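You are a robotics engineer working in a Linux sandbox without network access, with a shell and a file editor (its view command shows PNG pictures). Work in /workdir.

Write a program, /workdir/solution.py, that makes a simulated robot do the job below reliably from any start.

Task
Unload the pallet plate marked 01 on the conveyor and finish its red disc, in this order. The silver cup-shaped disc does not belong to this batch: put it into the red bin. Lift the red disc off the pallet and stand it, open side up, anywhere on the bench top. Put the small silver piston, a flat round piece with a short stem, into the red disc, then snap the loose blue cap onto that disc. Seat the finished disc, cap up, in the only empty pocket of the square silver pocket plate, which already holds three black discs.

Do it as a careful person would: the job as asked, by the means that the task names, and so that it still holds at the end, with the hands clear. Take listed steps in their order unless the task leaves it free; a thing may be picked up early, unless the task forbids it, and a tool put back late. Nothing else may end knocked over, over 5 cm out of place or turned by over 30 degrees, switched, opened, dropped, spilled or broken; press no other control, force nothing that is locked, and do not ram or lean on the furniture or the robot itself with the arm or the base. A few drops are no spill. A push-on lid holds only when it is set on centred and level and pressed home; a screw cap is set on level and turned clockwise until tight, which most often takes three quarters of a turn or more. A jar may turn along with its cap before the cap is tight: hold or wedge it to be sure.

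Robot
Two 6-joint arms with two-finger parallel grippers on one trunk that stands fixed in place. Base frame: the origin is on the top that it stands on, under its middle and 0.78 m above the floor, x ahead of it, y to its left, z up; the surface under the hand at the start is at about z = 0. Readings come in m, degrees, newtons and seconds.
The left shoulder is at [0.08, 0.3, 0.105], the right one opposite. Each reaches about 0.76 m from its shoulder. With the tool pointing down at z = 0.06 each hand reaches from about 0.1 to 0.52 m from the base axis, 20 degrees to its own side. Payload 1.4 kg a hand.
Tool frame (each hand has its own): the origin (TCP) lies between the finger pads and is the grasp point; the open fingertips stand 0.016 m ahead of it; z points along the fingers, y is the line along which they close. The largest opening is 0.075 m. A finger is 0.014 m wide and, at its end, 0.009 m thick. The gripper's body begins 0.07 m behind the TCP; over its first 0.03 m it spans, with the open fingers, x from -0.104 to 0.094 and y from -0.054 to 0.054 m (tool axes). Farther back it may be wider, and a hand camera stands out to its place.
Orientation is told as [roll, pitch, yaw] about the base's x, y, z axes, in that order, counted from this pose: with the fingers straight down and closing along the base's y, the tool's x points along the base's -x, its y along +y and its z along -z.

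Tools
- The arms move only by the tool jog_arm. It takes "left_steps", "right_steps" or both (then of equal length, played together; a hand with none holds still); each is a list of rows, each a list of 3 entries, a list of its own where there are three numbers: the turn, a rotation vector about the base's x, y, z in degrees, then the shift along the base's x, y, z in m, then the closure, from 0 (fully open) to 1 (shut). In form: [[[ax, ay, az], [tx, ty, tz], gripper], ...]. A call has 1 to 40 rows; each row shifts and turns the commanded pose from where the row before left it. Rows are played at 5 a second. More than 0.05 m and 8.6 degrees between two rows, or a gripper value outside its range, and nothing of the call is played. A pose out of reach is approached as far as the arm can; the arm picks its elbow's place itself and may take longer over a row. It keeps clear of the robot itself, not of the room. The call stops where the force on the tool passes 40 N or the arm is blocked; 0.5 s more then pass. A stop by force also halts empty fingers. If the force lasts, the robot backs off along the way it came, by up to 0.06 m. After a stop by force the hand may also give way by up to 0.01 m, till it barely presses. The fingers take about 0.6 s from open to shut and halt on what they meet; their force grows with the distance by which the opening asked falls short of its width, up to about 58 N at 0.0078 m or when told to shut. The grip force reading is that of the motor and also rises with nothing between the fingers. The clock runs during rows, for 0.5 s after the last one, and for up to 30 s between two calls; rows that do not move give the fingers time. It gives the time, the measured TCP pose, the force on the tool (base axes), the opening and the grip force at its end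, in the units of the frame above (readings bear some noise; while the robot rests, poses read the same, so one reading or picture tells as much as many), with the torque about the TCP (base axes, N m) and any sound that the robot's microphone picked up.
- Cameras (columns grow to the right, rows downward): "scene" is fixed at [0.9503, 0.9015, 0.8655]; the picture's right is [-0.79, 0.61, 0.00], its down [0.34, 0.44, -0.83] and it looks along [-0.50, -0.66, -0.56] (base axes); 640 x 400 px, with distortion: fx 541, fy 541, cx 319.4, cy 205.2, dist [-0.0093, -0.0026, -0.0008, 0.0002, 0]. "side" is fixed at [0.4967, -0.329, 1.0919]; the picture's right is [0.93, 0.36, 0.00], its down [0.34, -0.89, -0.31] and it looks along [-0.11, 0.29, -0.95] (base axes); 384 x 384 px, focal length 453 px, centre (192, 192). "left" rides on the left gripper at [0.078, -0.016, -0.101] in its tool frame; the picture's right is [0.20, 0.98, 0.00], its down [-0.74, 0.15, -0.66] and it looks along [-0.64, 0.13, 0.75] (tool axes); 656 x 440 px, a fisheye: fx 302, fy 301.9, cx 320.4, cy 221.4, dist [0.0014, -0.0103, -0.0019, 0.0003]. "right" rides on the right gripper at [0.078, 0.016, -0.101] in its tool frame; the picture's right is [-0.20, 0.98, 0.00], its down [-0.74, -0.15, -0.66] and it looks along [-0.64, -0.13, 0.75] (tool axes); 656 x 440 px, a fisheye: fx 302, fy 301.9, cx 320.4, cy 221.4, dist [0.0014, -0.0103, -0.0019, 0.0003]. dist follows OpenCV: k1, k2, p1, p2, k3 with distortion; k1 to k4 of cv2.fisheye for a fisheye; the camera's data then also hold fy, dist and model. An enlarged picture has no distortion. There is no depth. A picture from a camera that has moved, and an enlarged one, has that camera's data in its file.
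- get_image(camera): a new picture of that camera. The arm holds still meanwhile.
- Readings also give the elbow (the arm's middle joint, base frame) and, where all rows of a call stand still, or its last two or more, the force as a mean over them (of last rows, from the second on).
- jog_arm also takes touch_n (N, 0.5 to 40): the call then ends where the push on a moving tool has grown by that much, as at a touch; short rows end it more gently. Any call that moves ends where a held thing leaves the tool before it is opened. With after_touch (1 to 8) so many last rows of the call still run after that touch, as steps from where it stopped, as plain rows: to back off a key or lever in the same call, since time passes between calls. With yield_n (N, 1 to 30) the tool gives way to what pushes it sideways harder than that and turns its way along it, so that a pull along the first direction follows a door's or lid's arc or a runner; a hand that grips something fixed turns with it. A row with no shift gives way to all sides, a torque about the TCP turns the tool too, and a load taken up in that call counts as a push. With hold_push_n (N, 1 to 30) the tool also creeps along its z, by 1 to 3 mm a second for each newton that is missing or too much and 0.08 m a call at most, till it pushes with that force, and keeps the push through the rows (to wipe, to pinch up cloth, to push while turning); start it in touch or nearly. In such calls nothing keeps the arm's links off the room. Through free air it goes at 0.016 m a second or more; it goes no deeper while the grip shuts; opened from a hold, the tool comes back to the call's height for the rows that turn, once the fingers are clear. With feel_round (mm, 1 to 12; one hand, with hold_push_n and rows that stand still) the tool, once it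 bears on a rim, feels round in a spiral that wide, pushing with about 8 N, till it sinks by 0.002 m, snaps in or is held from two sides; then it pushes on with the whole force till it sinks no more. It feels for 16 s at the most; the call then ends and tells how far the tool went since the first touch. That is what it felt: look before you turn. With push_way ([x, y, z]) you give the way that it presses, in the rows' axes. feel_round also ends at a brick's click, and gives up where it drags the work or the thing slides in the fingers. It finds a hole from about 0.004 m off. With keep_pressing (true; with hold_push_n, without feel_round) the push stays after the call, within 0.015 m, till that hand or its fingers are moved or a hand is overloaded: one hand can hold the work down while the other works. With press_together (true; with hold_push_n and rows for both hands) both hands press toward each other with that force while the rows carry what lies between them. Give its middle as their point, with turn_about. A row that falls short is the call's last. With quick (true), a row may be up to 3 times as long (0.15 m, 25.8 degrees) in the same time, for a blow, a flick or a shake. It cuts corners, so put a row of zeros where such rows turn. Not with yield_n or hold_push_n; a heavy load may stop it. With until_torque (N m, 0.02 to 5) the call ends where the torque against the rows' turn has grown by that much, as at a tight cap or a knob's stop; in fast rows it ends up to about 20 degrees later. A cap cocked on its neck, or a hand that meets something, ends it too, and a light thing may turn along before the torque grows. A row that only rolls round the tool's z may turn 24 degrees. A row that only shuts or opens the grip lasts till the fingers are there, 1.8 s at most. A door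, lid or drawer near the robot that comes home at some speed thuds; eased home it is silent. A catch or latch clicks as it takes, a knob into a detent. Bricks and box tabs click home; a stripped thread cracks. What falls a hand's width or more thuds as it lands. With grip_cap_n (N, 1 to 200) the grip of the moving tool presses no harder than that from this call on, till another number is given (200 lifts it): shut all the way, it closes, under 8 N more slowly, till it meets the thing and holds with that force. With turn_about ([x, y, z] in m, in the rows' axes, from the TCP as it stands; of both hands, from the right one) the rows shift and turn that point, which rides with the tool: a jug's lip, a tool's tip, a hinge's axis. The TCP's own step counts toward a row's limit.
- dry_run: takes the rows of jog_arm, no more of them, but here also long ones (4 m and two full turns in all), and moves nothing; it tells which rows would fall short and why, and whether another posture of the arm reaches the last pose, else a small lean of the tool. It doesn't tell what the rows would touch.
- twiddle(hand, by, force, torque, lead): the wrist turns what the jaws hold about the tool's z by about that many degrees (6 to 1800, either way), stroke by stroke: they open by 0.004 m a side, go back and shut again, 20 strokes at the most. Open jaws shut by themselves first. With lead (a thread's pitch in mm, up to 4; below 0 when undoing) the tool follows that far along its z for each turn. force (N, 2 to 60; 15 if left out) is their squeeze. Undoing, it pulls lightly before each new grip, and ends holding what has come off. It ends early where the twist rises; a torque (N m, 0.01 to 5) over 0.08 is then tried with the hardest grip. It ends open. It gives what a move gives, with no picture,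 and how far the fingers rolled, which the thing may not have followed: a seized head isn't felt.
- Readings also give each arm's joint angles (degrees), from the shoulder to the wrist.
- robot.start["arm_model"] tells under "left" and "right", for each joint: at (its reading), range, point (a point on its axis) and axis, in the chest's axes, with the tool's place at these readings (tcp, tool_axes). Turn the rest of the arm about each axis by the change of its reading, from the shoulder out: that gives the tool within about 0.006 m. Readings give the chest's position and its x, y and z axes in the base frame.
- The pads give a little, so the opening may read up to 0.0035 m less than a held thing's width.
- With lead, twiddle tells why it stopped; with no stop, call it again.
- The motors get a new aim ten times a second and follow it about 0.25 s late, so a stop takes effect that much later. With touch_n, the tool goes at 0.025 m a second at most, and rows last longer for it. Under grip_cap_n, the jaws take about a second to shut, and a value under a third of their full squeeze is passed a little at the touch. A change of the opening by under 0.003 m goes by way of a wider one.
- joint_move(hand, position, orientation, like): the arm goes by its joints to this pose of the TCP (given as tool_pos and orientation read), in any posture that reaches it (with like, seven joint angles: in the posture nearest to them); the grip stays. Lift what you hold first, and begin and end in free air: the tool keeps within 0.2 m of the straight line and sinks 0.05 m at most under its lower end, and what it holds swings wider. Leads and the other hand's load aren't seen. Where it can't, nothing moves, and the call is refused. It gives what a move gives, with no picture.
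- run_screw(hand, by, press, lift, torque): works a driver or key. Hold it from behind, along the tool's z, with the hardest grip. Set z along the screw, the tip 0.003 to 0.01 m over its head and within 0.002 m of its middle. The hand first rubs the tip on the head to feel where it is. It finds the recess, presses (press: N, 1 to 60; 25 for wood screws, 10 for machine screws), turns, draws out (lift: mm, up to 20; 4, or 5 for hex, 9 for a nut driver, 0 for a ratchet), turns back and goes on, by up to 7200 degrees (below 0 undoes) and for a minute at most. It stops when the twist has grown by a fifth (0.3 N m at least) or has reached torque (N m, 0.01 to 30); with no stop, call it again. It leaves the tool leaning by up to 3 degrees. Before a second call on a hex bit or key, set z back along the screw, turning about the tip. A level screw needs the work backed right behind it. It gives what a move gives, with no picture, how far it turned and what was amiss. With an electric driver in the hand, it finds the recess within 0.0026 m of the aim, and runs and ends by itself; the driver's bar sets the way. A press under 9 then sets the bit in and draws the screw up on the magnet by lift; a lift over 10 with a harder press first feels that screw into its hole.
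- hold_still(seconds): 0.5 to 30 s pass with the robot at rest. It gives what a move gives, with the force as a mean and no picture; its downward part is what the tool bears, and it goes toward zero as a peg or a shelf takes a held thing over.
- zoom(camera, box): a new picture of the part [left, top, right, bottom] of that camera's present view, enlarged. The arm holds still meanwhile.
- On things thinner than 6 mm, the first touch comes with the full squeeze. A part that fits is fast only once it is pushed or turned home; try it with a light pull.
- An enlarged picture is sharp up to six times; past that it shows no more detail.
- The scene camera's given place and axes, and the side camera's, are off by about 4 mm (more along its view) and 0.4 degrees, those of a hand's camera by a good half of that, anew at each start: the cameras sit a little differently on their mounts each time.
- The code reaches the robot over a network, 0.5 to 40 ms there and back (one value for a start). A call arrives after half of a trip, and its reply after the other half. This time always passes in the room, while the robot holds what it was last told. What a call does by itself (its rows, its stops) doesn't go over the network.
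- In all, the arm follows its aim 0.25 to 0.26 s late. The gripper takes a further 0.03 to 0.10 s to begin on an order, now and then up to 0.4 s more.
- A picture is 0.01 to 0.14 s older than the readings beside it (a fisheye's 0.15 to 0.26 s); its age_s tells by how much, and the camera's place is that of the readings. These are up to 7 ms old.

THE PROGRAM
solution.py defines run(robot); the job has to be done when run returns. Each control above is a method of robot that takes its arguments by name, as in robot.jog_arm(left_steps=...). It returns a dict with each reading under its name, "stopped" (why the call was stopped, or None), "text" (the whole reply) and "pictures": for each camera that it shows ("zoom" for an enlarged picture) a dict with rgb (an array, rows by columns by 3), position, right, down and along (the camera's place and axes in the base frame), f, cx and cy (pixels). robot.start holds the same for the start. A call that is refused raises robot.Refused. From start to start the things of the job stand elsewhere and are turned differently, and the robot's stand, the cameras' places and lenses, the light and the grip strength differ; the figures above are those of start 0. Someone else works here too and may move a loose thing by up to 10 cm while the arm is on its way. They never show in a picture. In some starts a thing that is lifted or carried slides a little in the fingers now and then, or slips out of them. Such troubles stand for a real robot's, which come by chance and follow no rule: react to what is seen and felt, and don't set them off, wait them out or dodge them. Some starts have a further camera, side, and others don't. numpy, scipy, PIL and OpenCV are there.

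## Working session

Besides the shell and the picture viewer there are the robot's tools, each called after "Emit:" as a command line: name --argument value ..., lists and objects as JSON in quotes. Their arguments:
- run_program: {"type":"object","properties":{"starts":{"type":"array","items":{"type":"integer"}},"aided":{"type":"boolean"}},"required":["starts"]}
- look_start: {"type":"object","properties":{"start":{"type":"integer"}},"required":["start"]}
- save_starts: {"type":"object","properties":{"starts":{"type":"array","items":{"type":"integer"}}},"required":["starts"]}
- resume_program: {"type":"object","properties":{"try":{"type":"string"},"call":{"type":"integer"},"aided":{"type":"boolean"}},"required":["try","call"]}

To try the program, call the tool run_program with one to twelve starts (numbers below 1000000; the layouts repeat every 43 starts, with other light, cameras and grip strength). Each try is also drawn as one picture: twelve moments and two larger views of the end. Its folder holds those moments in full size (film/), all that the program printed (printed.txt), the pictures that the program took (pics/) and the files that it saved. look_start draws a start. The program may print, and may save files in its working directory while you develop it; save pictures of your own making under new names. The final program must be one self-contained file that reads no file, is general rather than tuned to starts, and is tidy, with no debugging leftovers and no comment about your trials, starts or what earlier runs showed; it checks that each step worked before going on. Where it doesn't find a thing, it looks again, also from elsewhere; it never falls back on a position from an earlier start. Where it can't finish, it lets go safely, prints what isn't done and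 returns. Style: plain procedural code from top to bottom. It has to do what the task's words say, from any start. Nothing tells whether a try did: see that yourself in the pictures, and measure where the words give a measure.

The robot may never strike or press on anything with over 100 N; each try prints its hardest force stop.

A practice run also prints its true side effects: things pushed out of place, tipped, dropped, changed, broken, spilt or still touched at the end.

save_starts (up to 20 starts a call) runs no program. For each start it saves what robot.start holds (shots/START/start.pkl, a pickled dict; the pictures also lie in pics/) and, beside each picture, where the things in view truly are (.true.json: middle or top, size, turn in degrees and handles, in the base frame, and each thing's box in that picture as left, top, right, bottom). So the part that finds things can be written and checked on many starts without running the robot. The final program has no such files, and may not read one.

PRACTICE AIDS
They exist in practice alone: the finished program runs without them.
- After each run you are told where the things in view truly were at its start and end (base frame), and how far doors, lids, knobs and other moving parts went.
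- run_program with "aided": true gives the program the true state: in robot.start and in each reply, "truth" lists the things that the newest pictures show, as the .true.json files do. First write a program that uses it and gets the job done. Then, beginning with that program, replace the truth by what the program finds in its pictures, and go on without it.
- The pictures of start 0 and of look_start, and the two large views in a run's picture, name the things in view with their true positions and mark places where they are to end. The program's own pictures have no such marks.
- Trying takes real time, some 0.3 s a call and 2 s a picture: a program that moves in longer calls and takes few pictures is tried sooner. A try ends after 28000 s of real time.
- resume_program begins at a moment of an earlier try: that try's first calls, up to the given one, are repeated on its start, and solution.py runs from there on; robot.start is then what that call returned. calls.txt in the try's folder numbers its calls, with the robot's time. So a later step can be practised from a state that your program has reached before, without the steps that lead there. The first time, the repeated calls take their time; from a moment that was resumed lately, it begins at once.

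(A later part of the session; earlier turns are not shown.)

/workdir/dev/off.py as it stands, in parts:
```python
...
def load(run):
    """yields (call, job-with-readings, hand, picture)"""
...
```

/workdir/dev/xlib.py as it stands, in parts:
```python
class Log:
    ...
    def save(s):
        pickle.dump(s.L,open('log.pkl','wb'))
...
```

```bash
cd /workdir; cat src/p7_*.py src/p9_*.py src/dbg.py; cat dev/x13.py dev/t12.py
```

```text
# -------------------------------------------------------------------- steps

def discard_silver_disc(job):
    """put the silver disc into the red bin"""
    if not job.pallet and not find_pallet(job) or "bin" not in job.places and not search(job, ["bin"]):
        return False
    hands = [hand for hand in HANDS if apart(job.places["bin"], arm_base(job, hand)) < 0.55] or HANDS
    name = "silver disc on the pallet" if "silver disc on the pallet" in job.places else "silver disc"
    plan = find(job, name, DISC_GRIP, hands)
    if not plan or not take(job, plan, name, DISC_GRIP):
        return False
    hand = plan.hand
    plan = find(job, "bin", DISC_GRIP, [hand], tilts=range(plan.tilt - 20, plan.tilt + 21, 5))
    if not plan or not holding(job):
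        return False
    axes = plan.axes[0]
    for _ in range(3):
        middle = job.places["bin"]
        travel(job, hand, hover_over(middle, axes), axes)
        move(job, hand, tcp_over(middle, axes, 0.07), axes, step=0.015)
        if confirm(job, wide_view(job, hand), "bin", middle) and apart(job.places["bin"], middle) < 0.02:
            break
    else:
        return False
    if not holding(job):
        return False
    lower(job, hand, 0.046, force=6, step=0.004, clear=0.035)
    release(job, 0.004)
    back_out(job, hand)
    return True


def stand_red_disc(job):
    """stand the red disc on the bench"""
    name = "red disc on the pallet" if "red disc on the pallet" in job.places else "red disc"
    plan = find(job, name, DISC_GRIP)
    if plan and name == "red disc":
        return True
    return plan and take(job, plan, name, DISC_GRIP) and put_down(job, ["piston", "cap", "pocket"])


def sunk(job):
    """How far the held part's foot is below the red disc's rim."""
    return job.places["red disc"][2] + 0.025 - held_pose(job)[0][2]


def tip_piston_in(job, axis):
    """Dip the piston's near edge into the bore, draw it against the near wall and level it about that edge.

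    The edge is kept at one depth throughout: leaning on the rim would swing the piston in the fingers.
    """
    hand, rim = job.held.hand, job.places["red disc"] + 0.025 * UP
    ahead = facing(pose(job, hand)[1])
    side = np.cross(UP, ahead)
    if not carry_to(job, rim + 0.006 * ahead + 0.007 * UP, axis, 0.0008):
        say('BUMP', 'hook')
        return
    for count, (turn, draw) in enumerate(LEVELLING):
        foot, axis = held_pose(job)
        edge = foot - 0.0145 * np.cross(side, axis)
        down = np.clip(0.8 * (edge[2] - rim[2] + 0.0042), -0.002, 0.002 if count else 0.005)
        play(job, {hand: [(np.radians(turn) * side, -MM * draw * ahead - down * UP)]}, turn_about=(edge - pose(job, hand)[0]).tolist())
    say('levelled', held_pose(job)[0] - rim, lean(held_pose(job)[1]))
    if sunk(job) < 0.008:
        lower(job, hand, 0.009 - sunk(job))
    job.places["red disc"] += (held_pose(job)[0] - rim) * FLAT


def leave_bore(job, hand):
    """Let the piston slide down. Open fingers would wedge in the bore, so they leave it shut, once nothing is between them."""
    job.held = None
    squeeze(job, hand, 0.012)
    for _ in range(4):
        squeeze(job, hand, 0)
        say('opened', opening(job, hand))
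        if opening(job, hand) < 0.0015:
            break
        squeeze(job, hand, 0.012)
        raise_by(job, hand, 0.004, step=0.002)
    raise_by(job, hand, 0.028)
    back_out(job, hand)


def piston_inside(job):
    """Whether the last close view of the red disc shows its far wall red down to where a grey floor begins."""
    view, foot = job.close, job.places["red disc"]
    rim = max(redness(view, foot, [17.5], [25], range(0, 360, 20)), redness(view, foot, [20], [8, 12], range(140, 221, 20)))
    wall = redness(view, foot, [15], range(14, 18), range(-30, 31, 10))
    floor = redness(view, foot, [9, 10, 11], [11], [-80, -70, -60, -50, 50, 60, 70, 80])
    say('inside', rim, wall, floor)
    tru('piston', 'disc')
    return floor < 0.45 * rim < wall


def inspect_red_disc(job):
    return find(job, "red disc", PISTON_GRIP, tilts=SMALL_TILTS)


def insert_piston(job):
    """put the piston into the red disc"""
    if "piston" not in job.places or "red disc" not in job.places:
        if not inspect_red_disc(job):
            return False
        if piston_inside(job):
            return True
    if not fetch(job, "piston", PISTON_GRIP, "red disc", MIDDLE_TILTS) or not bring(job, "red disc"):
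        return False
    hand, axis = job.held.hand, tipped_axis(job)
    for _ in range(5):
        if not line_up(job, "red disc", 0.048, 0.002, looks=1, axis=axis):
            return False
        tip_piston_in(job, axis)
        if not holding(job):
            return False
        say("tip_piston_in", 'sunk', sunk(job) * 1e3)
        tru('piston', 'disc')
        if sunk(job) > 0.0058:
            leave_bore(job, hand)
            return inspect_red_disc(job) and piston_inside(job)
        raise_by(job, hand, 0.012, step=0.002)
    return False


def set_cap_on(job):
    """Lay the loose cap on the red disc, centred and level, with a first light push."""
    if not fetch(job, "cap", CAP_GRIP, "red disc", SMALL_TILTS) or not bring(job, "red disc"):
        return False
    if not piston_inside(job):
        job.done.remove(insert_piston)
        return False
    job.places["covered disc"] = job.places["red disc"]
    if not line_up(job, "covered disc", 0.04, 0.002, looks=1):
        return False
    line_up(job, "covered disc", 0.028, 0.0006)
    if not holding(job):
        return False
    hand = job.held.hand
    job.snapped = False
    lower(job, hand, 0.012, clear=0.002)
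    press(job, hand, 8)
    say('cap sunk', sunk(job) * 1e3, job.snapped)
    tru('piston', 'cap')
    release(job)
    del job.places["red disc"]
    return True


def centre_cap(job, hand, axes):
    """Cap and disc are equally wide, so a light pinch of both from two sides brings the cap to the middle."""
    for twist in (-40, 40):
        turned = rotation(np.radians(twist) * UP) @ axes
        set_opening(job, hand, DISC_GRIP.opening)
        settle(job, hand, tcp_over(job.places["covered disc"], turned, 0.04), turned, 0.002)
        lower(job, hand, 0.025, force=8, step=0.004, clear=0.02)
        squeeze(job, hand, 0, grip_cap_n=10)
        squeeze(job, hand, DISC_GRIP.opening)
        raise_by(job, hand, 0.035)
        measure(job, hand, "covered disc", job.places["covered disc"])


def press_cap_home(job, hand, axes, force):
    """Push on the middle of the cap with shut fingers."""
    set_opening(job, hand, 0)
    settle(job, hand, tcp_over(job.places["covered disc"] + 0.004 * facing(axes), axes, 0.037), axes, 0.0015)
    lower(job, hand, 0.014, clear=0.004)
    press(job, hand, force)
    say('pressed', job.snapped)
    tru('piston', 'cap')
    raise_by(job, hand, 0.003, step=0.001)
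    raise_by(job, hand, 0.03)


def snap_cap(job):
    """snap the loose cap onto the red disc"""
    if "covered disc" not in job.places and "red disc" not in job.places and not search(job, ["covered disc"]):
        return False
    if "red disc" in job.places:
        if not set_cap_on(job):
            return False
        hand = job.busy
        axes = pose(job, hand)[1]
    else:
        plan = find(job, "covered disc", DISC_GRIP, tilts=SMALL_TILTS)
        if not plan:
            return False
        hand, axes = plan.hand, plan.axes[0]
    for force in (15, 20, 30):
        if job.snapped or measure(job, hand, "covered disc", job.places["covered disc"]) is None:
            break
        view, foot = job.close, job.places["covered disc"]
        if redness(view, foot, [17.5], [25], range(-90, 91, 20)) > 0.5 * redness(view, foot, [20], [8, 12], range(140, 221, 20)):
            job.places["red disc"] = job.places.pop("covered disc")
            return False
        if force > 15 or locate(view, "finished disc", foot, reach=3, depth=0.03).fit < 0.8:
            say('centre cap')
            centre_cap(job, hand, axes)
        press_cap_home(job, hand, axes, force)
    done = job.snapped and measure(job, hand, "finished disc", job.places["covered disc"]) is not None
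    tru('piston', 'disc', 'cap')
    back_out(job, hand)
    return done


def tip_disc_in(job, axis):
    """Dip the disc's near edge into the pocket, draw it against the near wall, and slide it down that wall."""
    hand = job.held.hand
    ahead = facing(pose(job, hand)[1])
    carry_to(job, job.places["pocket"] + 0.0045 * ahead + 0.015 * UP, axis)
    lower(job, hand, 0.013, clear=0.004)
    shift(job, hand, -0.0105 * ahead - 0.001 * UP, step=0.001)
    shift(job, hand, 0.0005 * ahead - 0.008 * UP, step=0.001, touch_n=9)
    shift(job, hand, -0.004 * ahead, step=0.001)
    say('in pocket', held_pose(job)[0] - job.places["pocket"])


def seat_disc(job):
    """seat the finished disc in the empty pocket"""
    if not find(job, "pocket", DISC_GRIP) or not fetch(job, "finished disc", FINISHED_GRIP, "pocket") or not bring(job, "pocket"):
        return False
    hand, axis = job.held.hand, tipped_axis(job)
    if not line_up(job, "pocket", 0.036, 0.003, axis=axis):
        return False
    tip_disc_in(job, axis)
    if not holding(job):
        return False
    (pos, axes), floor = pose(job, hand), job.places["pocket"]
    release(job, 0.004)
    seated = measure(job, hand, "seated disc", floor, reach=8) is not None
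    back_out(job, hand)
    seated = seated or measure(job, hand, "seated disc", floor, reach=8) is not None
    tru('piston', 'disc', 'cap')
    if not seated and job.failures.count(seat_disc) < TRIES - 1:
        set_opening(job, hand, FINISHED_GRIP.opening)
        if settle(job, hand, pos + 0.035 * UP, axes, 0.002) and settle(job, hand, pos + 0.003 * UP, axes, 0.002):
            shut_on(job, hand, "finished disc", floor + 0.005 * UP, FINISHED_GRIP, tilt_of(axes))
        raise_by(job, hand, 0.035)
    return seated


def new_job(robot):
    start = robot.start
    job = SimpleNamespace(
        robot=robot, readings=dict(start), arms=start["arm_model"], chest=np.array(start["chest position"]),
        offset={}, doubt={}, closure={}, mount={}, camera_shift={}, shift_votes={}, lens={}, views=[], places={}, tipped={}, held=None, pallet=None,
        done=[], failures=[], bumps=[], close=None, busy=None, snapped=False)
    for hand in HANDS:
        job.offset[hand], job.doubt[hand], job.closure[hand] = np.zeros(7), np.diag(OFFSET_SPREAD ** 2), 0.0
        pos, axes = read_pose(start, hand)
        eye, facing = camera_pose(start["pictures"][hand])
        job.mount[hand] = (eye - pos) @ axes, axes.T @ facing
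        job.camera_shift[hand], job.shift_votes[hand] = STILL, np.zeros(len(CAMERA_SHIFTS))
        job.lens[hand] = make_view(job, hand, start["pictures"][hand])
    return job


def free_hands(job):
    """Set down what is still held, and lift both hands clear."""
    if holding(job):
        put_down(job, ["red disc"])
    if holding(job):
        lower(job, job.held.hand, held_pose(job)[0][2] + 0.01, step=0.004)
        release(job)
    for hand in HANDS:
        back_out(job, hand)


def run(robot):
    job = new_job(robot)
    search(job, ["red disc on the pallet", "bin", "pocket", "cap", "piston"], least=2)
    steps = [discard_silver_disc, stand_red_disc, insert_piston, snap_cap, seat_disc]
    while len(job.done) < len(steps):
        step = next(step for step in steps if step not in job.done)
        say('=====', step.__name__)
        if step(job):
            job.done.append(step)
            continue
        free_hands(job)
        job.failures.append(step)
        if job.failures.count(step) == TRIES:
            break
    for hand in HANDS:
        park(job, hand)
    for step in steps:
        if step not in job.done:
            print("Not done:", step.__doc__)


# ---- dev only
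import pickle as _pk, time as _time
class _Log:
    def __init__(s,robot): s.r=robot; s.L=[('start',{},_strip(robot.start))]; s.Refused=robot.Refused; s.start=robot.start; s.truth={}; s.note(robot.start)
    def note(s,r):
        for t in r.get('truth') or []:
            s.truth.setdefault(t['name'],[]).append((len(s.L)-1,t))
    def __getattr__(s,n):
        def f(**k):
            t0=_time.time(); r=getattr(s.r,n)(**k); s.L.append((n,k,dict(_strip(r),real=_time.time()-t0))); s.note(r)
            ex=[l for l in (r.get('text') or '').split('\n') if l and not l.startswith(('left_','right_','chest','time_s','left joints','right joints'))] if n not in('zoom','get_image') else []
            if ex and "every row is in reach" not in ex[0]: say('      #',' | '.join(ex)[:260])
            return r
        return f
def _strip(r):
    r=dict(r)
    if r.get('pictures'): r['pictures']={c:{k:v for k,v in p.items() if k!='rgb'} for c,p in r['pictures'].items()}
    return r
_RB=[None]; _EX=[]
def say(*a):
    a=[np.round(x*1e3,1).tolist() if isinstance(x,np.ndarray) else round(float(x),3) if isinstance(x,(float,np.floating)) else x for x in a]
    print(len(_RB[0].L)-1 if _RB[0] else 0,*a,file=open('out.txt','a'))
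def keep(tag,**k): _EX.append((len(_RB[0].L)-1,tag,k))
_run=run
def run(robot):
    rb=_RB[0]=_Log(robot); t=_time.time(); c=_time.process_time()
    try: _run(rb)
    finally:
        say('real',_time.time()-t,'cpu',_time.process_time()-c); _pk.dump((rb.L,_EX),open('log.pkl','wb'))
def _near(name,foot):
    key={'finished':'disc','tipped':'disc','covered':'disc','seated':'disc','red':'disc','silver':'disc','pocket':'silver plate second pocket'}.get(name.split()[0],name); best=None
    L=_RB[0].truth.get(key,[]); L=[t for c,t in L if c==L[-1][0]]
    for t in L:
        p=np.array(t.get('centre',t.get('top')))*1.0
        if 'foot_top_z' in t: p[2]=t['foot_top_z'][0]
        if best is None or np.linalg.norm(p-foot)<np.linalg.norm(best[0]-foot): best=(p,t.get('tilt'))
    return best
def show(view,tag,s,guess,name=None):
    name=name or tag; b=_near(name,s.foot); name=tag if tag in SHAPES else name
    say('   fit',view.hand[0],tag,s.fit,s.foot,'ax',np.degrees(s.axis[:2]).round(1).tolist(),'d',s.foot-guess,*(['err',np.round((s.foot-b[0])*1e3).astype(int).tolist(),b[1]] if b else []))
    keep('fit',name=name,label=tag,fit=s.fit,px=outline(view,SHAPES[name].edges,s.foot,s.axis)[0],guess=(guess-view.eye)@view.axes,foot=(s.foot-view.eye)@view.axes,axis=s.axis@view.axes,up=UP@view.axes,usable=np.packbits(view.usable))
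def tru(*names):
    r=_RB[0].L[-1][2].get('truth') or []
    say('   TRUE',[(t['name'],t['centre'],t['tilt']) for t in r if t['name'] in names and t['centre'][2]<.1 and not(t['name']=='disc' and t['size'][2]<.024)])

def run(robot):
    job = new_job(robot)
    search(job, ["red disc on the pallet", "piston", "pocket"], least=2)
    find_pallet(job)
    for _ in range(3):
        say('=====', 'insert')
        plan = find(job, "piston", PISTON_GRIP)
        if not plan: continue
        foot = job.places["piston"]
        say('rel', (foot - job.pallet.origin) @ job.pallet.axes)
        room = room_map(job, [(foot, CLEARED["piston"])])
        keep('room', room=room, foot=foot, pallet=job.pallet, plan=plan, offset=dict(job.offset))
        if take(job, plan, "piston", PISTON_GRIP):
            say('TAKEN'); close_view(job, plan.hand, held_pose(job)[0], .04); tru('piston'); return
        free_hands(job)
exec(open('dev/off.py').read())
class R:
    def dry_run(s,**k): return {'text':''}
def make_way(*a): pass
def say(*a): print(*[round(float(x),2) if isinstance(x,float) else x for x in a])
ims=[]
for run in sys.argv[1:]:
    job,V,L,EX=load('runs/'+run); job.robot=R()
    call,_,e=[x for x in EX if x[1]=='room'][0]
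    for l in open('runs/'+run+'/out.txt'):
        if 'fit l' in l: h='left'
        if 'fit r' in l: h='right'
        if 'offset' in l and int(l.split()[0])<=call: job.offset[h][:]=eval(l.split('offset')[1])
    job.pallet=e['pallet']; foot=e['foot']; room=e['room']
    job.views=[place_view(job,wide(v)) for v in V if v.fisheye is not None and v.call<=call]
    print(run); print('   ',' '.join('%4d'%y for y in range(-135,121,15)))
    for tilt in (-15,-10,-5,5,15,25,35,45,55):
        print('%3d'%tilt,' '.join(('%3.1f'%min(9,risk(job,room,foot,tool_axes(yaw,tilt),PISTON_GRIP)))+' lrb'[sum(k*reachable(job,h,foot,tool_axes(yaw,tilt),PISTON_GRIP) for k,h in zip((1,2),HANDS))] for yaw in range(-135,121,15)))
    choose(job,HANDS,[(foot,.021)],PISTON_GRIP)
    i,j=np.rint((foot-CELLS[0,0])[:2]/CELL).astype(int)
    im=(room[i-30:i+31,j-30:j+31]>0).astype(np.uint8)*200; im[30,30]=0; ims.append(cv2.cvtColor(cv2.resize(im[::-1,::-1],None,fx=5,fy=5,interpolation=0),cv2.COLOR_GRAY2BGR))
tile(ims,4,'a.png')
```

```bash
cd /workdir; ls runs | tail -8; ls runs/036_start3 runs/036_start3/pics | head -60; cat runs/036_start3/out.txt | cut -c1-220; python dev/t12.py 036_start3 036_start31 036_start46 036_start74
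```

```text
035_start39
035_start40
035_start41
035_start42
036_start3
036_start31
036_start46
036_start74
runs/036_start3:
calls.txt
film
film.png
log.pkl
out.txt
pics
printed.txt
solution.py

runs/036_start3/pics:
000_left.json
000_left.png
000_right.json
000_right.png
000_scene.json
000_scene.png
000_side.json
000_side.png
002_left.json
002_left.png
003_zoom.json
003_zoom.png
004_zoom.json
004_zoom.png
005_right.json
005_right.png
008_left.json
008_left.png
009_zoom.json
009_zoom.png
010_right.json
010_right.png
015_right.json
015_right.png
016_zoom.json
016_zoom.png
018_zoom.json
018_zoom.png
023_right.json
023_right.png
024_zoom.json
024_zoom.png
029_zoom.json
029_zoom.png
046_right.json
046_right.png
047_zoom.json
047_zoom.png
051_zoom.json
051_zoom.png
063_right.json
063_right.png
064_zoom.json
064_zoom.png
069_zoom.json
069_zoom.png
073_zoom.json
073_zoom.png
2 confirm left red disc on the pallet None []
2 confirm left piston None [(0.67, [409.0, 200.0, 0.0]), (0.51, [71.0, -200.0, 0.0])]
3    fit l piston 0.864 [412.1, 202.6, -4.7] ax [2.2, -1.6] d [3.1, 2.2, -4.7] err [-2, 2, -5] 0
3      -> [417.3, 199.2, -0.0] offset [0.0, -0.2, 0.0, -0.3, -0.5, 0.3, -0.1]
3 confirm left pocket None [(0.64, [529.0, -19.0, 8.0]), (0.56, [547.0, 400.0, 8.0]), (0.52, [-5.0, -68.0, 8.0])]
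4    fit l pocket 0.937 [540.6, -30.0, 8.6] ax [1.3, 0.1] d [11.3, -10.5, 0.6] err [-3, -3, 1] None
4    empty [0.02, -0.0, 0.01]
4      -> [541.0, -30.3, 8.3] offset [0.0, -0.2, 0.0, -0.3, -0.5, 0.3, -0.1]
5 confirm right red disc on the pallet None []
7 confirm left red disc on the pallet None [(0.88, [573.0, -59.0, 143.0])]
8    fit l red disc on the pallet 0.875 [562.5, -48.8, 145.8] ax [0.2, 0.7] d [-10.7, 9.8, 2.6] err [-1, -10, -3] 0
8      -> [563.6, -49.6, 148.7] offset [0.0, -0.3, 0.0, -0.3, -0.7, 0.2, -0.0]
11 plan right 40 [0] 0.262 0.112 
13 confirm right red disc on the pallet [563.6, -49.6, 148.7] [(0.63, [562.0, -33.0, 166.0])]
14    fit r red disc on the pallet 0.977 [568.9, -28.3, 162.4] ax [-1.3, -2.9] d [7.1, 4.9, -3.3] err [5, 11, 13] 0
14      -> [564.6, -42.0, 149.2] offset [0.0, 0.3, 0.0, 0.4, 1.5, 1.6, -0.8]
15 plan right 45 [0] 0.293 0.113 
15 confirm right silver disc on the pallet None [(0.48, [559.0, -168.0, 149.0]), (0.33, [467.0, 34.0, 149.0]), (0.33, [682.0, -93.0, 149.0])]
16    fit r silver disc on the pallet 0.836 [558.2, -168.3, 150.1] ax [0.1, -0.2] d [-0.5, -0.4, 0.9] err [-6, -3, 1] 0
16      -> [558.5, -167.7, 149.3] offset [0.0, 0.4, 0.0, 0.4, 1.5, 1.5, -0.8]
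16 ===== insert
17 plan right 40 [0] 0.3 0.15 
19 confirm right piston [417.3, 199.2, -0.0] [(0.64, [413.0, 209.0, 0.0])]
20    fit r piston 0.92 [410.1, 204.4, 2.3] ax [0.4, -0.5] d [-2.9, -4.4, 2.3] err [-4, 3, 2] 0
20      -> [411.2, 204.7, 0.2] offset [0.0, 0.7, 0.0, 0.3, 1.3, 1.7, -0.8]
21 plan right 45 [15] 0.777 0.597 
21 rel [-165.1, 301.9, 0.2]
24    fit r piston 0.852 [409.4, 204.2, 0.4] ax [-0.0, -0.7] d [-1.9, -0.5, 0.2] err [-5, 3, 0] 0
24      -> [409.5, 204.0, 0.0] offset [0.0, 0.7, 0.0, 0.3, 1.3, 1.7, -0.8]
31       # stopped in row 5 (right hand): the force on the tool changed by as much as was asked; the commanded pose now lies on the row's line, as far along as the tool got
32       # stopped in row 8 (right hand): the force on the tool changed by as much as was asked; the commanded pose now lies on the row's line, as far along as the tool got
33       # stopped in row 8 (right hand): the force on the tool changed by as much as was asked; the commanded pose now lies on the row's line, as far along as the tool got
33 touch at 22.657
33 BUMP piston
35 ===== insert
36 plan right 40 [-15] 0.386 0.236 
38 confirm right piston [409.5, 204.0, 0.0] [(0.65, [415.0, 203.0, 0.0])]
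39    fit r piston 0.841 [411.8, 203.5, 0.3] ax [0.5, -1.1] d [-2.8, 0.1, 0.3] err [-2, 3, 0] 0
39      -> [411.7, 203.3, 0.1] offset [0.0, 0.7, 0.0, 0.4, 1.4, 1.7, -0.9]
40 plan right 40 [-15] 1.007 0.857 
40 rel [-164.5, 300.5, 0.1]
43    fit r piston 0.83 [413.1, 202.3, 0.3] ax [0.4, -1.0] d [1.3, -1.0, 0.2] err [-1, 1, 0] 0
43      -> [413.1, 202.0, 0.0] offset [0.0, 0.7, 0.0, 0.4, 1.4, 1.7, -0.9]
47       # stopped in row 3 (right hand): the force on the tool changed by as much as was asked; the commanded pose now lies on the row's line, as far along as the tool got
47 BUMP piston
49 ===== insert
50 plan right 50 [45] 0.646 0.436 
52 confirm right piston [413.1, 202.0, 0.0] [(0.63, [412.0, 195.0, 0.0])]
53    fit r piston 0.943 [413.8, 203.1, 0.2] ax [-0.3, -0.1] d [1.8, 8.4, 0.2] err [0, 2, 0] 0
53      -> [413.9, 203.0, 0.0] offset [0.0, 0.7, 0.0, 0.4, 1.4, 1.8, -0.9]
54 plan right 50 [45] 1.281 1.071 
54 rel [-162.3, 300.3, 0.0]
57    fit r piston 0.955 [411.6, 205.8, -0.5] ax [-0.1, 0.2] d [-2.3, 2.8, -0.5] err [-2, 5, 0] 0
57      -> [411.7, 205.9, -0.1] offset [0.0, 0.7, 0.0, 0.4, 1.4, 1.7, -0.8]
61    fit r piston 0.784 [409.8, 203.9, 0.4] ax [-0.2, -0.3] d [-1.8, -2.0, 0.5] err [-4, 3, 0] 0
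61      -> [409.7, 203.8, 0.0] offset [0.0, 0.7, 0.0, 0.4, 1.4, 1.8, -0.8]
67       # stopped in row 2 (right hand): the force on the tool changed by as much as was asked; the commanded pose now lies on the row's line, as far along as the tool got
68       # stopped in row 2 (right hand): the force on the tool changed by as much as was asked; the commanded pose now lies on the row's line, as far along as the tool got
69       # stopped in row 5 (right hand): the force on the tool changed by as much as was asked; the commanded pose now lies on the row's line, as far along as the tool got
69 touch at 13.96
69 BUMP piston
71 real 180.635 cpu 18.423
036_start3
    -135 -120 -105  -90  -75  -60  -45  -30  -15    0   15   30   45   60   75   90  105  120
-15 1.0l 2.3l 2.1l 0.8l 2.2  2.7  2.9  4.0  6.2  6.6  9.0  9.0  9.0  9.0l 9.0l 9.0l 9.0l 5.3 
-10 2.5l 1.6l 2.2l 2.0l 2.3l 2.7  3.1  3.8  4.8  6.0  9.0  9.0  9.0l 9.0l 9.0l 9.0l 9.0l 5.1 
 -5 2.9l 3.0l 2.3l 2.0l 2.3l 3.0l 3.2l 3.9  4.6  5.9  9.0l 9.0l 9.0l 9.0l 9.0l 9.0l 8.7l 5.8 
  5 4.4l 3.8l 2.7l 3.1l 3.5l 4.0l 3.7l 3.4l 4.0l 5.6l 7.1l 8.1l 7.6l 7.6l 7.6l 6.0l 6.7  5.6 
 15 5.8  5.4l 4.8l 4.7l 4.9l 4.8l 4.1l 3.9l 4.1l 3.7l 4.5l 5.6l 4.2l 4.6l 5.5l 4.1l 3.9  4.4 
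 25 7.3  7.2  6.7l 6.4l 6.2l 5.2l 4.9l 4.8l 3.6l 2.4l 3.1l 3.5l 2.6l 2.7l 3.4l 3.1  2.8  2.7 
 35 9.0  9.0  9.0l 9.0l 7.4l 6.3l 6.2l 4.7l 2.8l 2.3l 2.8l 2.5l 2.0l 1.2l 1.6l 2.0  2.4  1.6 
 45 9.0  9.0  9.0  9.0l 9.0l 8.1l 6.8l 3.5l 2.9l 2.3l 2.4b 2.1b 0.7b 0.6b 0.8r 1.0r 1.2  2.2 
 55 9.0  9.0  9.0  9.0  9.0l 9.0l 6.5l 4.7l 3.8l 3.1l 3.0b 1.6b 1.5b 1.4r 1.4r 1.7r 1.9r 2.0 
plan right 45 [0] 0.9 0.72 
036_start31
    -135 -120 -105  -90  -75  -60  -45  -30  -15    0   15   30   45   60   75   90  105  120
-15 1.5  1.8l 1.8l 1.7l 1.8l 1.8l 1.2  2.4  3.6  5.5  7.1  9.0  9.0  7.9l 6.2l 3.7l 3.2l 3.2l
-10 0.8  1.0l 2.1l 0.7l 0.9l 1.0l 2.5l 2.1  2.7  4.9  7.2  8.4  7.5l 6.8l 4.7l 4.0l 3.1l 3.0l
 -5 1.1  1.7l 1.0l 1.3l 0.7l 1.7l 2.3l 1.9l 2.7l 4.8l 6.5l 7.7l 6.2l 5.9l 4.4l 4.3l 3.2l 2.7l
  5 2.8  1.0  0.6l 1.0l 1.5l 2.5l 2.2l 2.4l 3.6l 3.0l 4.2l 5.3l 3.8l 5.6l 3.8l 3.1l 2.9l 2.7l
 15 5.2  2.1  1.4l 1.9l 3.8l 2.2l 1.9l 3.0l 2.3l 2.0l 2.9l 3.4l 2.5l 3.0l 3.0l 2.3l 2.3l 2.5 
 25 7.3  4.7  3.3l 4.8l 2.8l 2.5l 2.4l 2.3l 1.8l 1.3l 2.2l 2.2l 1.9l 2.2l 2.3l 1.9l 1.8l 2.1 
 35 9.0  9.0  7.9  5.6l 4.0l 3.0l 2.8l 2.6l 1.0l 1.2l 1.1l 1.0l 1.8l 1.3l 1.4l 1.4l 1.3  1.1 
 45 9.0  9.0  9.0  6.1  4.3l 2.6l 2.7l 1.8l 1.2l 1.1l 0.7l 0.8l 1.9l 3.0l 3.9l 6.2  1.2  0.8 
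 55 9.0  9.0  9.0  7.6  6.7  4.2l 3.7l 2.8l 2.7l 1.6l 1.7l 2.8l 4.0l 5.0b 5.1b 6.2  4.9  3.0 
plan left 45 [15] 0.88 0.7 
036_start46
    -135 -120 -105  -90  -75  -60  -45  -30  -15    0   15   30   45   60   75   90  105  120
-15 2.3l 1.3l 1.2l 1.0l 2.3  2.7  2.9  4.0  6.1  7.6  9.0  9.0  9.0  9.0l 9.0l 9.0l 9.0l 6.2 
-10 2.9l 2.9l 1.3l 2.1l 2.3l 2.8  3.1  4.1  5.3  7.1  9.0  9.0  9.0l 9.0l 9.0l 9.0l 9.0l 6.0 
 -5 3.1l 3.2l 1.4l 2.2l 2.4l 2.9l 3.4l 4.0  4.6  7.0  9.0l 9.0l 9.0l 9.0l 9.0l 8.8l 9.0l 6.0 
  5 4.2l 4.3l 3.0l 2.6l 3.4l 4.0l 3.6l 3.4l 4.0l 6.6l 7.1l 8.2l 7.6l 7.6l 8.2l 6.5l 6.9  6.1 
 15 5.9  5.5l 5.1l 4.3l 5.0l 4.8l 4.0l 4.0l 4.3l 4.2l 4.5l 5.6l 4.6l 4.6l 5.7l 4.6l 3.9  4.5 
 25 7.6  7.0  7.3l 6.5l 6.7l 5.3l 4.7l 4.9l 4.1l 2.8l 3.2l 3.9l 2.9l 2.7l 3.5l 3.5  2.8  2.7 
 35 9.0  9.0  9.0l 9.0l 7.6l 6.3l 6.3l 5.6l 3.9l 2.7l 2.8l 2.2l 1.5l 1.2l 1.6l 2.1  2.0  2.4 
 45 9.0  9.0  9.0  9.0l 9.0l 8.1l 7.3l 4.9l 3.8l 2.4l 1.9b 1.6b 0.8b 0.6b 0.8r 1.0r 1.3  2.4 
 55 9.0  9.0  9.0  9.0  9.0l 9.0l 8.2l 6.1l 4.7l 3.3l 3.2b 1.8b 1.6b 1.5r 1.4r 1.7r 1.9r 3.2 
plan right 50 [15] 0.86 0.65 
036_start74
    -135 -120 -105  -90  -75  -60  -45  -30  -15    0   15   30   45   60   75   90  105  120
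-15 2.4  3.5l 4.1l 4.1l 3.9l 3.1l 1.1  2.1  2.7  5.7  8.8  9.0  9.0  9.0l 9.0l 8.8l 4.3l 3.9l
-10 2.1  2.4l 2.6l 2.6l 2.6l 2.2l 2.1l 2.0  2.8  6.5  7.2  9.0  9.0l 9.0l 9.0l 8.7l 4.3l 3.5l
 -5 2.1  1.5l 1.7l 1.8l 1.7l 1.6l 2.2l 2.0l 2.8l 5.8l 5.9l 8.5l 9.0l 9.0l 7.6l 7.4l 4.3l 3.0l
  5 2.2  2.2l 0.8l 0.9l 1.2l 2.6l 2.2l 2.7l 3.2l 3.4l 4.0l 6.6l 5.6l 6.7l 5.4l 5.4l 4.2l 2.8l
 15 4.3  2.9  1.2l 1.5l 3.5l 3.5l 3.1l 2.9l 2.0l 2.0l 2.6l 3.7l 3.2l 4.1l 3.4l 3.0l 3.1l 2.8 
 25 7.8  3.7  3.1l 4.4l 4.6l 4.2l 3.6l 2.6l 1.8l 1.9l 2.0l 1.8l 2.1l 2.3l 2.2l 2.1l 2.1l 2.1 
 35 9.0  9.0  8.0  6.8l 5.6l 5.0l 2.9l 2.2l 1.9l 1.8l 1.1l 2.0l 2.4l 3.3l 3.4l 3.4l 2.9  2.4 
 45 9.0  9.0  9.0  9.0  6.4l 5.6l 3.0l 1.9l 1.8l 1.8l 1.8l 1.1l 4.1l 9.0l 9.0l 9.0  9.0  3.9 
 55 9.0  9.0  9.0  9.0  9.0  6.4l 3.8l 2.8l 2.7l 2.7l 2.5l 3.2l 5.4b 9.0b 9.0r 9.0  9.0  5.3 
plan left 40 [15] 0.99 0.84 
```

```bash
cd /workdir; python - <<'E'
from PIL import Image
ims=[Image.open(f'runs/036_start{s}/pics/{n}.png').convert('RGB') for s,n in ((3,'000_scene'),(31,'000_scene'),(3,'000_left'),(31,'000_left'))]
W=Image.new('RGB',(1312,840))
for i,im in enumerate(ims): W.paste(im,((i%2)*656,(i//2)*400))
W.save('tmp/a.png')
E
ls shots | head -50; cat shots/3/pics/000_left.true.json | head -c 3000
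```

```text
0
1
10
11
12
13
14
15
16
17
18
19
2
20
21
22
23
24
25
26
27
28
29
3
30
31
32
33
34
35
36
37
38
39
4
40
41
42
5
6
7
8
9
{"time_s": 0.0, "things": [{"name": "disc", "centre": [0.564, -0.165, 0.161], "size": [0.04, 0.04, 0.025], "yaw": 0.0, "tilt": 0, "foot_top_z": [0.149, 0.174]}, {"name": "rejects bin", "centre": [0.567, -0.34, 0.025], "size": [0.15, 0.1, 0.05], "yaw": 0.0, "tilt": 0, "foot_top_z": [0.0, 0.05]}, {"name": "disc", "centre": [0.564, -0.039, 0.161], "size": [0.04, 0.04, 0.025], "yaw": 0.0, "tilt": 0, "foot_top_z": [0.149, 0.174], "box": [-12, 281, 7, 321]}, {"name": "work bench", "top": [0.225, 0.25, 0.0], "size": [0.57, 1.76], "yaw": 0.0}, {"name": "piston", "centre": [0.414, 0.201, 0.008], "size": [0.029, 0.029, 0.016], "yaw": 81.0, "tilt": 0, "foot_top_z": [0.0, 0.016], "box": [183, 84, 219, 123]}, {"name": "silver plate second pocket", "top": [0.544, -0.027, 0.008], "size": [0.044, 0.044], "yaw": 0.0}, {"name": "conveyor start button", "centre": [0.432, 0.288, 0.06], "handles": [[0.432, 0.288, 0.063]], "moves": "slides", "axis": [0.0, 0.0, -1.0], "now": -0.0, "shut_open": [0.0, 0.004], "box": [282, 163, 315, 193]}, {"name": "belt speed dial", "centre": [0.441, 0.335, 0.064], "handles": [[0.441, 0.335, 0.069]], "moves": "turns", "axis": [0.0, 0.0, -1.0], "pivot": [0.441, 0.335, 0.055], "now": 0.0, "shut_open": [-45.0, 45.0], "box": [342, 181, 382, 229]}, {"name": "conveyor stop button", "centre": [0.432, 0.249, 0.06], "handles": [[0.432, 0.249, 0.063]], "moves": "slides", "axis": [0.0, 0.0, -1.0], "now": -0.0, "shut_open": [0.0, 0.004], "box": [226, 152, 259, 184]}, {"name": "emergency stop", "centre": [0.49, 0.249, 0.081], "handles": [[0.49, 0.249, 0.086]], "moves": "slides", "axis": [0.0, 0.0, -1.0], "now": 0.0, "shut_open": [0.0, 0.008], "box":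 [228, 219, 258, 273]}, {"name": "destination switch", "centre": [0.443, 0.403, 0.064], "handles": [[0.443, 0.403, 0.069]], "moves": "turns", "axis": [0.0, 0.0, -1.0], "pivot": [0.443, 0.403, 0.055], "now": -45.0, "shut_open": [-45.0, 45.0], "box": [423, 202, 457, 245]}, {"name": "cap", "centre": [0.447, -0.22, 0.004], "size": [0.04, 0.04, 0.008], "yaw": 0.0, "tilt": 0, "foot_top_z": [0.0, 0.008]}, {"name": "main switch", "centre": [0.496, 0.403, 0.064], "handles": [[0.496, 0.403, 0.069]], "moves": "turns", "axis": [0.0, 0.0, -1.0], "pivot": [0.496, 0.403, 0.055], "now": 90.0, "shut_open": [0.0, 90.0]}, {"name": "disc tray", "centre": [0.265, 0.4, 0.008], "size": [0.124, 0.124, 0.015], "yaw": 0.0, "tilt": 0, "foot_top_z": [0.0, 0.015], "box": [370, -112, 633, 129]}, {"name": "pallet gate", "centre": [0.471, 0.5, 0.135], "handles": [[0.436, 0.5, 0.154]], "moves": "slides", "axis": [1.0, 0.0, 0.0], "now": 0.0, "shut_open": [0.0, 0.024], "box": [499, 275, 588, 350]}, {"name": "disc", "centre": [0.544, -0.093, 0.019], "size": [0.04, 0.04, 0.022], "yaw": 0.0, "tilt": 0, "foot_top_z": [0.008, 0.031], "box": [1, 174, 28, 209]}]}
```

View /workdir/tmp/a.png

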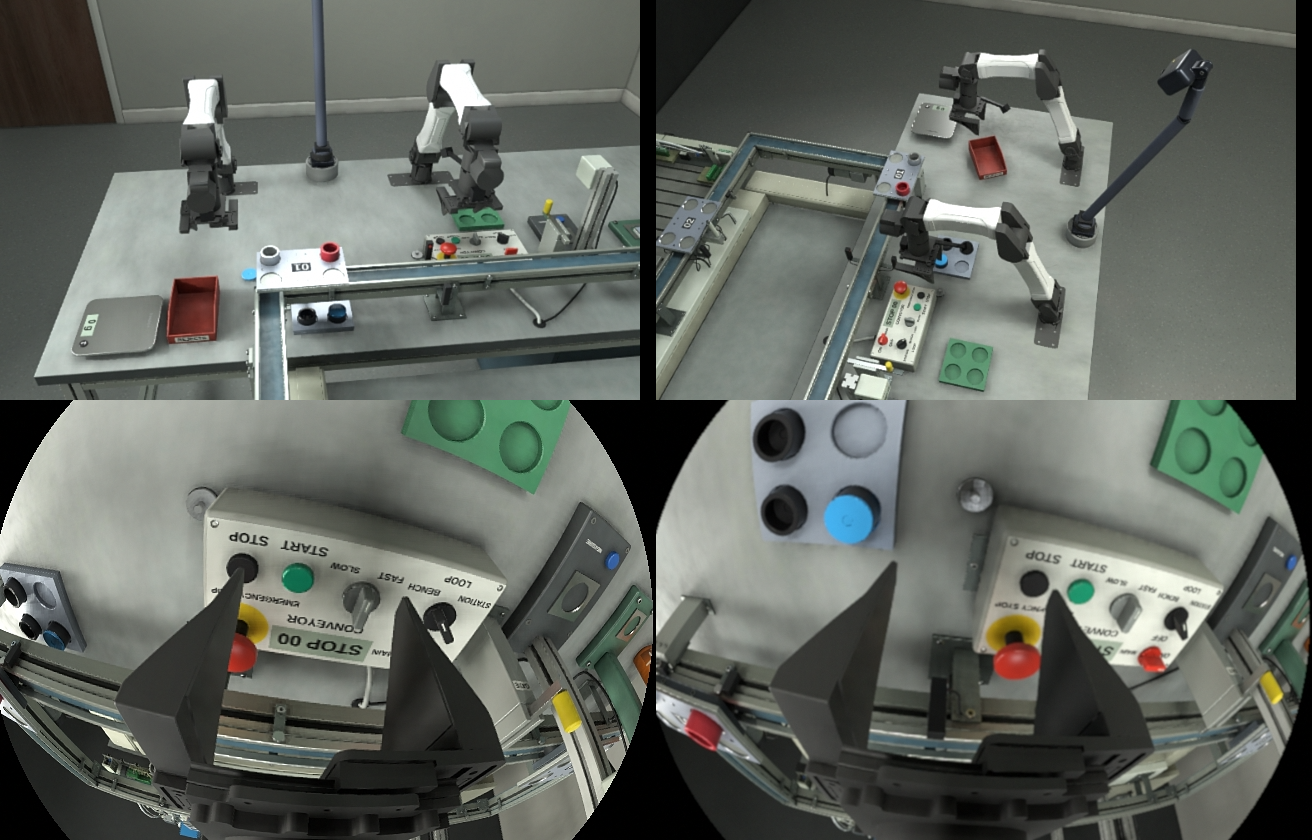

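```bash
cd /workdir; python - <<'E'
import json,glob,numpy as np
for s in range(43):
    T={}
    for f in glob.glob(f'shots/{s}/pics/*.true.json'):
        for t in json.load(open(f))['things']:
            k=t['name']; p=t.get('centre',t.get('top'))
            if k=='disc' and p[2]>.15 and p[0]<.7: T.setdefault('pd',set()).add(tuple(p))
            else: T[k]=p
    pd=sorted(T.get('pd',[]),key=lambda p:p[1])
    print(s,pd,T.get('conveyor stop button'),T.get('piston'),T.get('cap'),T.get('silver plate second pocket'))
E
```

```text
0 [(0.564, -0.015, 0.161), (0.564, 0.111, 0.161)] [0.432, 0.399, 0.06] [0.416, 0.05, 0.008] [0.25, -0.242, 0.004] [0.347, -0.049, 0.008]
1 [(0.564, -0.015, 0.161), (0.564, 0.111, 0.161)] [0.432, 0.399, 0.06] [0.404, 0.262, 0.008] [0.596, 0.123, 0.031] [0.53, 0.123, 0.008]
2 [(0.564, -0.065, 0.161), (0.564, 0.061, 0.161)] [0.432, 0.349, 0.06] [0.278, 0.037, 0.008] [0.25, -0.249, 0.004] [0.347, -0.056, 0.008]
3 [(0.564, -0.165, 0.161), (0.564, -0.039, 0.161)] [0.432, 0.249, 0.06] [0.414, 0.201, 0.008] [0.447, -0.22, 0.004] [0.544, -0.027, 0.008]
4 [(0.564, -0.015, 0.161), (0.564, 0.111, 0.161)] [0.432, 0.399, 0.06] [0.257, 0.314, 0.008] [0.25, -0.107, 0.004] [0.347, 0.086, 0.008]
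5 [(0.564, -0.065, 0.161), (0.564, 0.061, 0.161)] [0.432, 0.349, 0.06] [0.206, 0.074, 0.008] [0.36, 0.073, 0.031] [0.294, 0.073, 0.008]
6 [(0.564, -0.115, 0.161), (0.564, 0.011, 0.161)] [0.432, 0.299, 0.06] [0.244, 0.232, 0.008] [0.413, 0.166, 0.031] [0.347, 0.166, 0.008]
7 [(0.564, -0.065, 0.161), (0.564, 0.061, 0.161)] [0.432, 0.349, 0.06] [0.396, 0.22, 0.008] [0.589, 0.073, 0.031] [0.523, 0.073, 0.008]
8 [(0.564, -0.065, 0.161), (0.564, 0.061, 0.161)] [0.432, 0.349, 0.06] [0.42, 0.16, 0.008] [0.25, -0.171, 0.004] [0.347, 0.022, 0.008]
9 [(0.564, 0.035, 0.161), (0.564, 0.161, 0.161)] [0.432, 0.449, 0.06] [0.256, 0.392, 0.008] [0.352, 0.173, 0.031] [0.286, 0.173, 0.008]
10 [(0.564, -0.015, 0.161), (0.564, 0.111, 0.161)] [0.432, 0.399, 0.06] [0.339, 0.34, 0.008] [0.413, 0.158, 0.031] [0.347, 0.158, 0.008]
11 [(0.564, -0.115, 0.161), (0.564, 0.011, 0.161)] [0.432, 0.299, 0.06] [0.331, 0.123, 0.008] [0.305, -0.17, 0.004] [0.402, 0.023, 0.008]
12 [(0.514, -0.215, 0.161), (0.514, -0.089, 0.161)] [0.382, 0.199, 0.06] [0.185, 0.092, 0.008] [0.363, 0.096, 0.031] [0.297, 0.096, 0.008]
13 [(0.564, -0.065, 0.161), (0.564, 0.061, 0.161)] [0.432, 0.349, 0.06] [0.302, 0.264, 0.008] [0.552, 0.073, 0.031] [0.486, 0.073, 0.008]
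14 [(0.514, -0.015, 0.161), (0.514, 0.111, 0.161)] [0.382, 0.399, 0.06] [0.213, 0.172, 0.008] [0.2, -0.202, 0.004] [0.297, -0.009, 0.008]
15 [(0.564, -0.065, 0.161), (0.564, 0.061, 0.161)] [0.432, 0.349, 0.06] [0.41, 0.185, 0.008] [0.476, 0.073, 0.031] [0.41, 0.073, 0.008]
16 [(0.564, -0.065, 0.161), (0.564, 0.061, 0.161)] [0.432, 0.349, 0.06] [0.33, 0.368, 0.008] [0.413, 0.171, 0.031] [0.347, 0.171, 0.008]
17 [(0.564, -0.265, 0.161), (0.564, -0.139, 0.161)] [0.432, 0.149, 0.06] [0.162, 0.093, 0.008] [0.25, -0.202, 0.004] [0.347, -0.009, 0.008]
18 [(0.514, -0.015, 0.161), (0.514, 0.111, 0.161)] [0.382, 0.399, 0.06] [0.391, 0.197, 0.008] [0.47, 0.123, 0.031] [0.404, 0.123, 0.008]
19 [(0.564, -0.065, 0.161), (0.564, 0.061, 0.161)] [0.432, 0.349, 0.06] [0.223, 0.121, 0.008] [0.25, -0.199, 0.004] [0.347, -0.006, 0.008]
20 [(0.564, -0.065, 0.161), (0.564, 0.061, 0.161)] [0.432, 0.349, 0.06] [0.116, 0.122, 0.008] [0.279, 0.073, 0.031] [0.213, 0.073, 0.008]
21 [(0.564, -0.165, 0.161), (0.564, -0.039, 0.161)] [0.432, 0.249, 0.06] [0.175, 0.226, 0.008] [0.413, 0.049, 0.031] [0.347, 0.049, 0.008]
22 [(0.564, -0.065, 0.161), (0.564, 0.061, 0.161)] [0.432, 0.349, 0.06] [0.204, 0.166, 0.008] [0.451, 0.073, 0.031] [0.385, 0.073, 0.008]
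23 [(0.564, -0.015, 0.161), (0.564, 0.111, 0.161)] [0.432, 0.399, 0.06] [0.377, 0.104, 0.008] [0.25, -0.167, 0.004] [0.347, 0.026, 0.008]
24 [(0.564, -0.065, 0.161), (0.564, 0.061, 0.161)] [0.432, 0.349, 0.06] [0.301, 0.234, 0.008] [0.529, 0.073, 0.031] [0.463, 0.073, 0.008]
25 [(0.564, -0.015, 0.161), (0.564, 0.111, 0.161)] [0.432, 0.399, 0.06] [0.357, 0.055, 0.008] [0.25, -0.214, 0.004] [0.347, -0.021, 0.008]
26 [(0.564, -0.065, 0.161), (0.564, 0.061, 0.161)] [0.432, 0.349, 0.06] [0.278, 0.121, 0.008] [0.413, 0.041, 0.031] [0.347, 0.041, 0.008]
27 [(0.564, -0.365, 0.161), (0.564, -0.239, 0.161)] [0.432, 0.049, 0.06] [0.221, -0.058, 0.008] [0.192, -0.42, 0.004] [0.289, -0.227, 0.008]
28 [(0.564, -0.015, 0.161), (0.564, 0.111, 0.161)] [0.432, 0.399, 0.06] [0.318, 0.094, 0.008] [0.25, -0.172, 0.004] [0.347, 0.021, 0.008]
29 [(0.564, -0.065, 0.161), (0.564, 0.061, 0.161)] [0.432, 0.349, 0.06] [0.426, 0.139, 0.008] [0.58, 0.073, 0.031] [0.514, 0.073, 0.008]
30 [(0.564, -0.065, 0.161), (0.564, 0.061, 0.161)] [0.432, 0.349, 0.06] [0.355, 0.267, 0.008] [0.25, -0.171, 0.004] [0.347, 0.022, 0.008]
31 [(0.564, -0.065, 0.161), (0.564, 0.061, 0.161)] [0.432, 0.349, 0.06] [0.392, 0.299, 0.008] [0.413, 0.205, 0.031] [0.347, 0.205, 0.008]
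32 [(0.564, -0.015, 0.161), (0.564, 0.111, 0.161)] [0.432, 0.399, 0.06] [0.386, 0.242, 0.008] [0.583, 0.123, 0.031] [0.517, 0.123, 0.008]
33 [(0.564, -0.065, 0.161), (0.564, 0.061, 0.161)] [0.432, 0.349, 0.06] [0.401, 0.016, 0.008] [0.413, -0.096, 0.031] [0.347, -0.096, 0.008]
34 [(0.564, -0.065, 0.161), (0.564, 0.061, 0.161)] [0.432, 0.349, 0.06] [0.309, 0.063, 0.008] [0.413, -0.11, 0.031] [0.347, -0.11, 0.008]
35 [(0.564, -0.165, 0.161), (0.564, -0.039, 0.161)] [0.432, 0.249, 0.06] [0.173, 0.2, 0.008] [0.25, -0.179, 0.004] [0.347, 0.014, 0.008]
36 [(0.564, -0.065, 0.161), (0.564, 0.061, 0.161)] [0.432, 0.349, 0.06] [0.458, 0.097, 0.008] [0.59, 0.073, 0.031] [0.524, 0.073, 0.008]
37 [(0.564, -0.065, 0.161), (0.564, 0.061, 0.161)] [0.432, 0.349, 0.06] [0.226, 0.004, 0.008] [0.25, -0.245, 0.004] [0.347, -0.052, 0.008]
38 [(0.564, -0.115, 0.161), (0.564, 0.011, 0.161)] [0.432, 0.299, 0.06] [0.238, 0.316, 0.008] [0.413, 0.166, 0.031] [0.347, 0.166, 0.008]
39 [(0.564, -0.015, 0.161), (0.564, 0.111, 0.161)] [0.432, 0.399, 0.06] [0.131, 0.204, 0.008] [0.376, 0.123, 0.031] [0.31, 0.123, 0.008]
40 [(0.564, -0.065, 0.161), (0.564, 0.061, 0.161)] [0.432, 0.349, 0.06] [0.246, 0.009, 0.008] [0.25, -0.167, 0.004] [0.347, 0.026, 0.008]
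41 [(0.564, -0.015, 0.161), (0.564, 0.111, 0.161)] [0.432, 0.399, 0.06] [0.338, 0.16, 0.008] [0.399, -0.07, 0.004] [0.496, 0.123, 0.008]
42 [(0.514, -0.015, 0.161), (0.514, 0.111, 0.161)] [0.382, 0.399, 0.06] [0.225, 0.159, 0.008] [0.363, 0.174, 0.031] [0.297, 0.174, 0.008]
```

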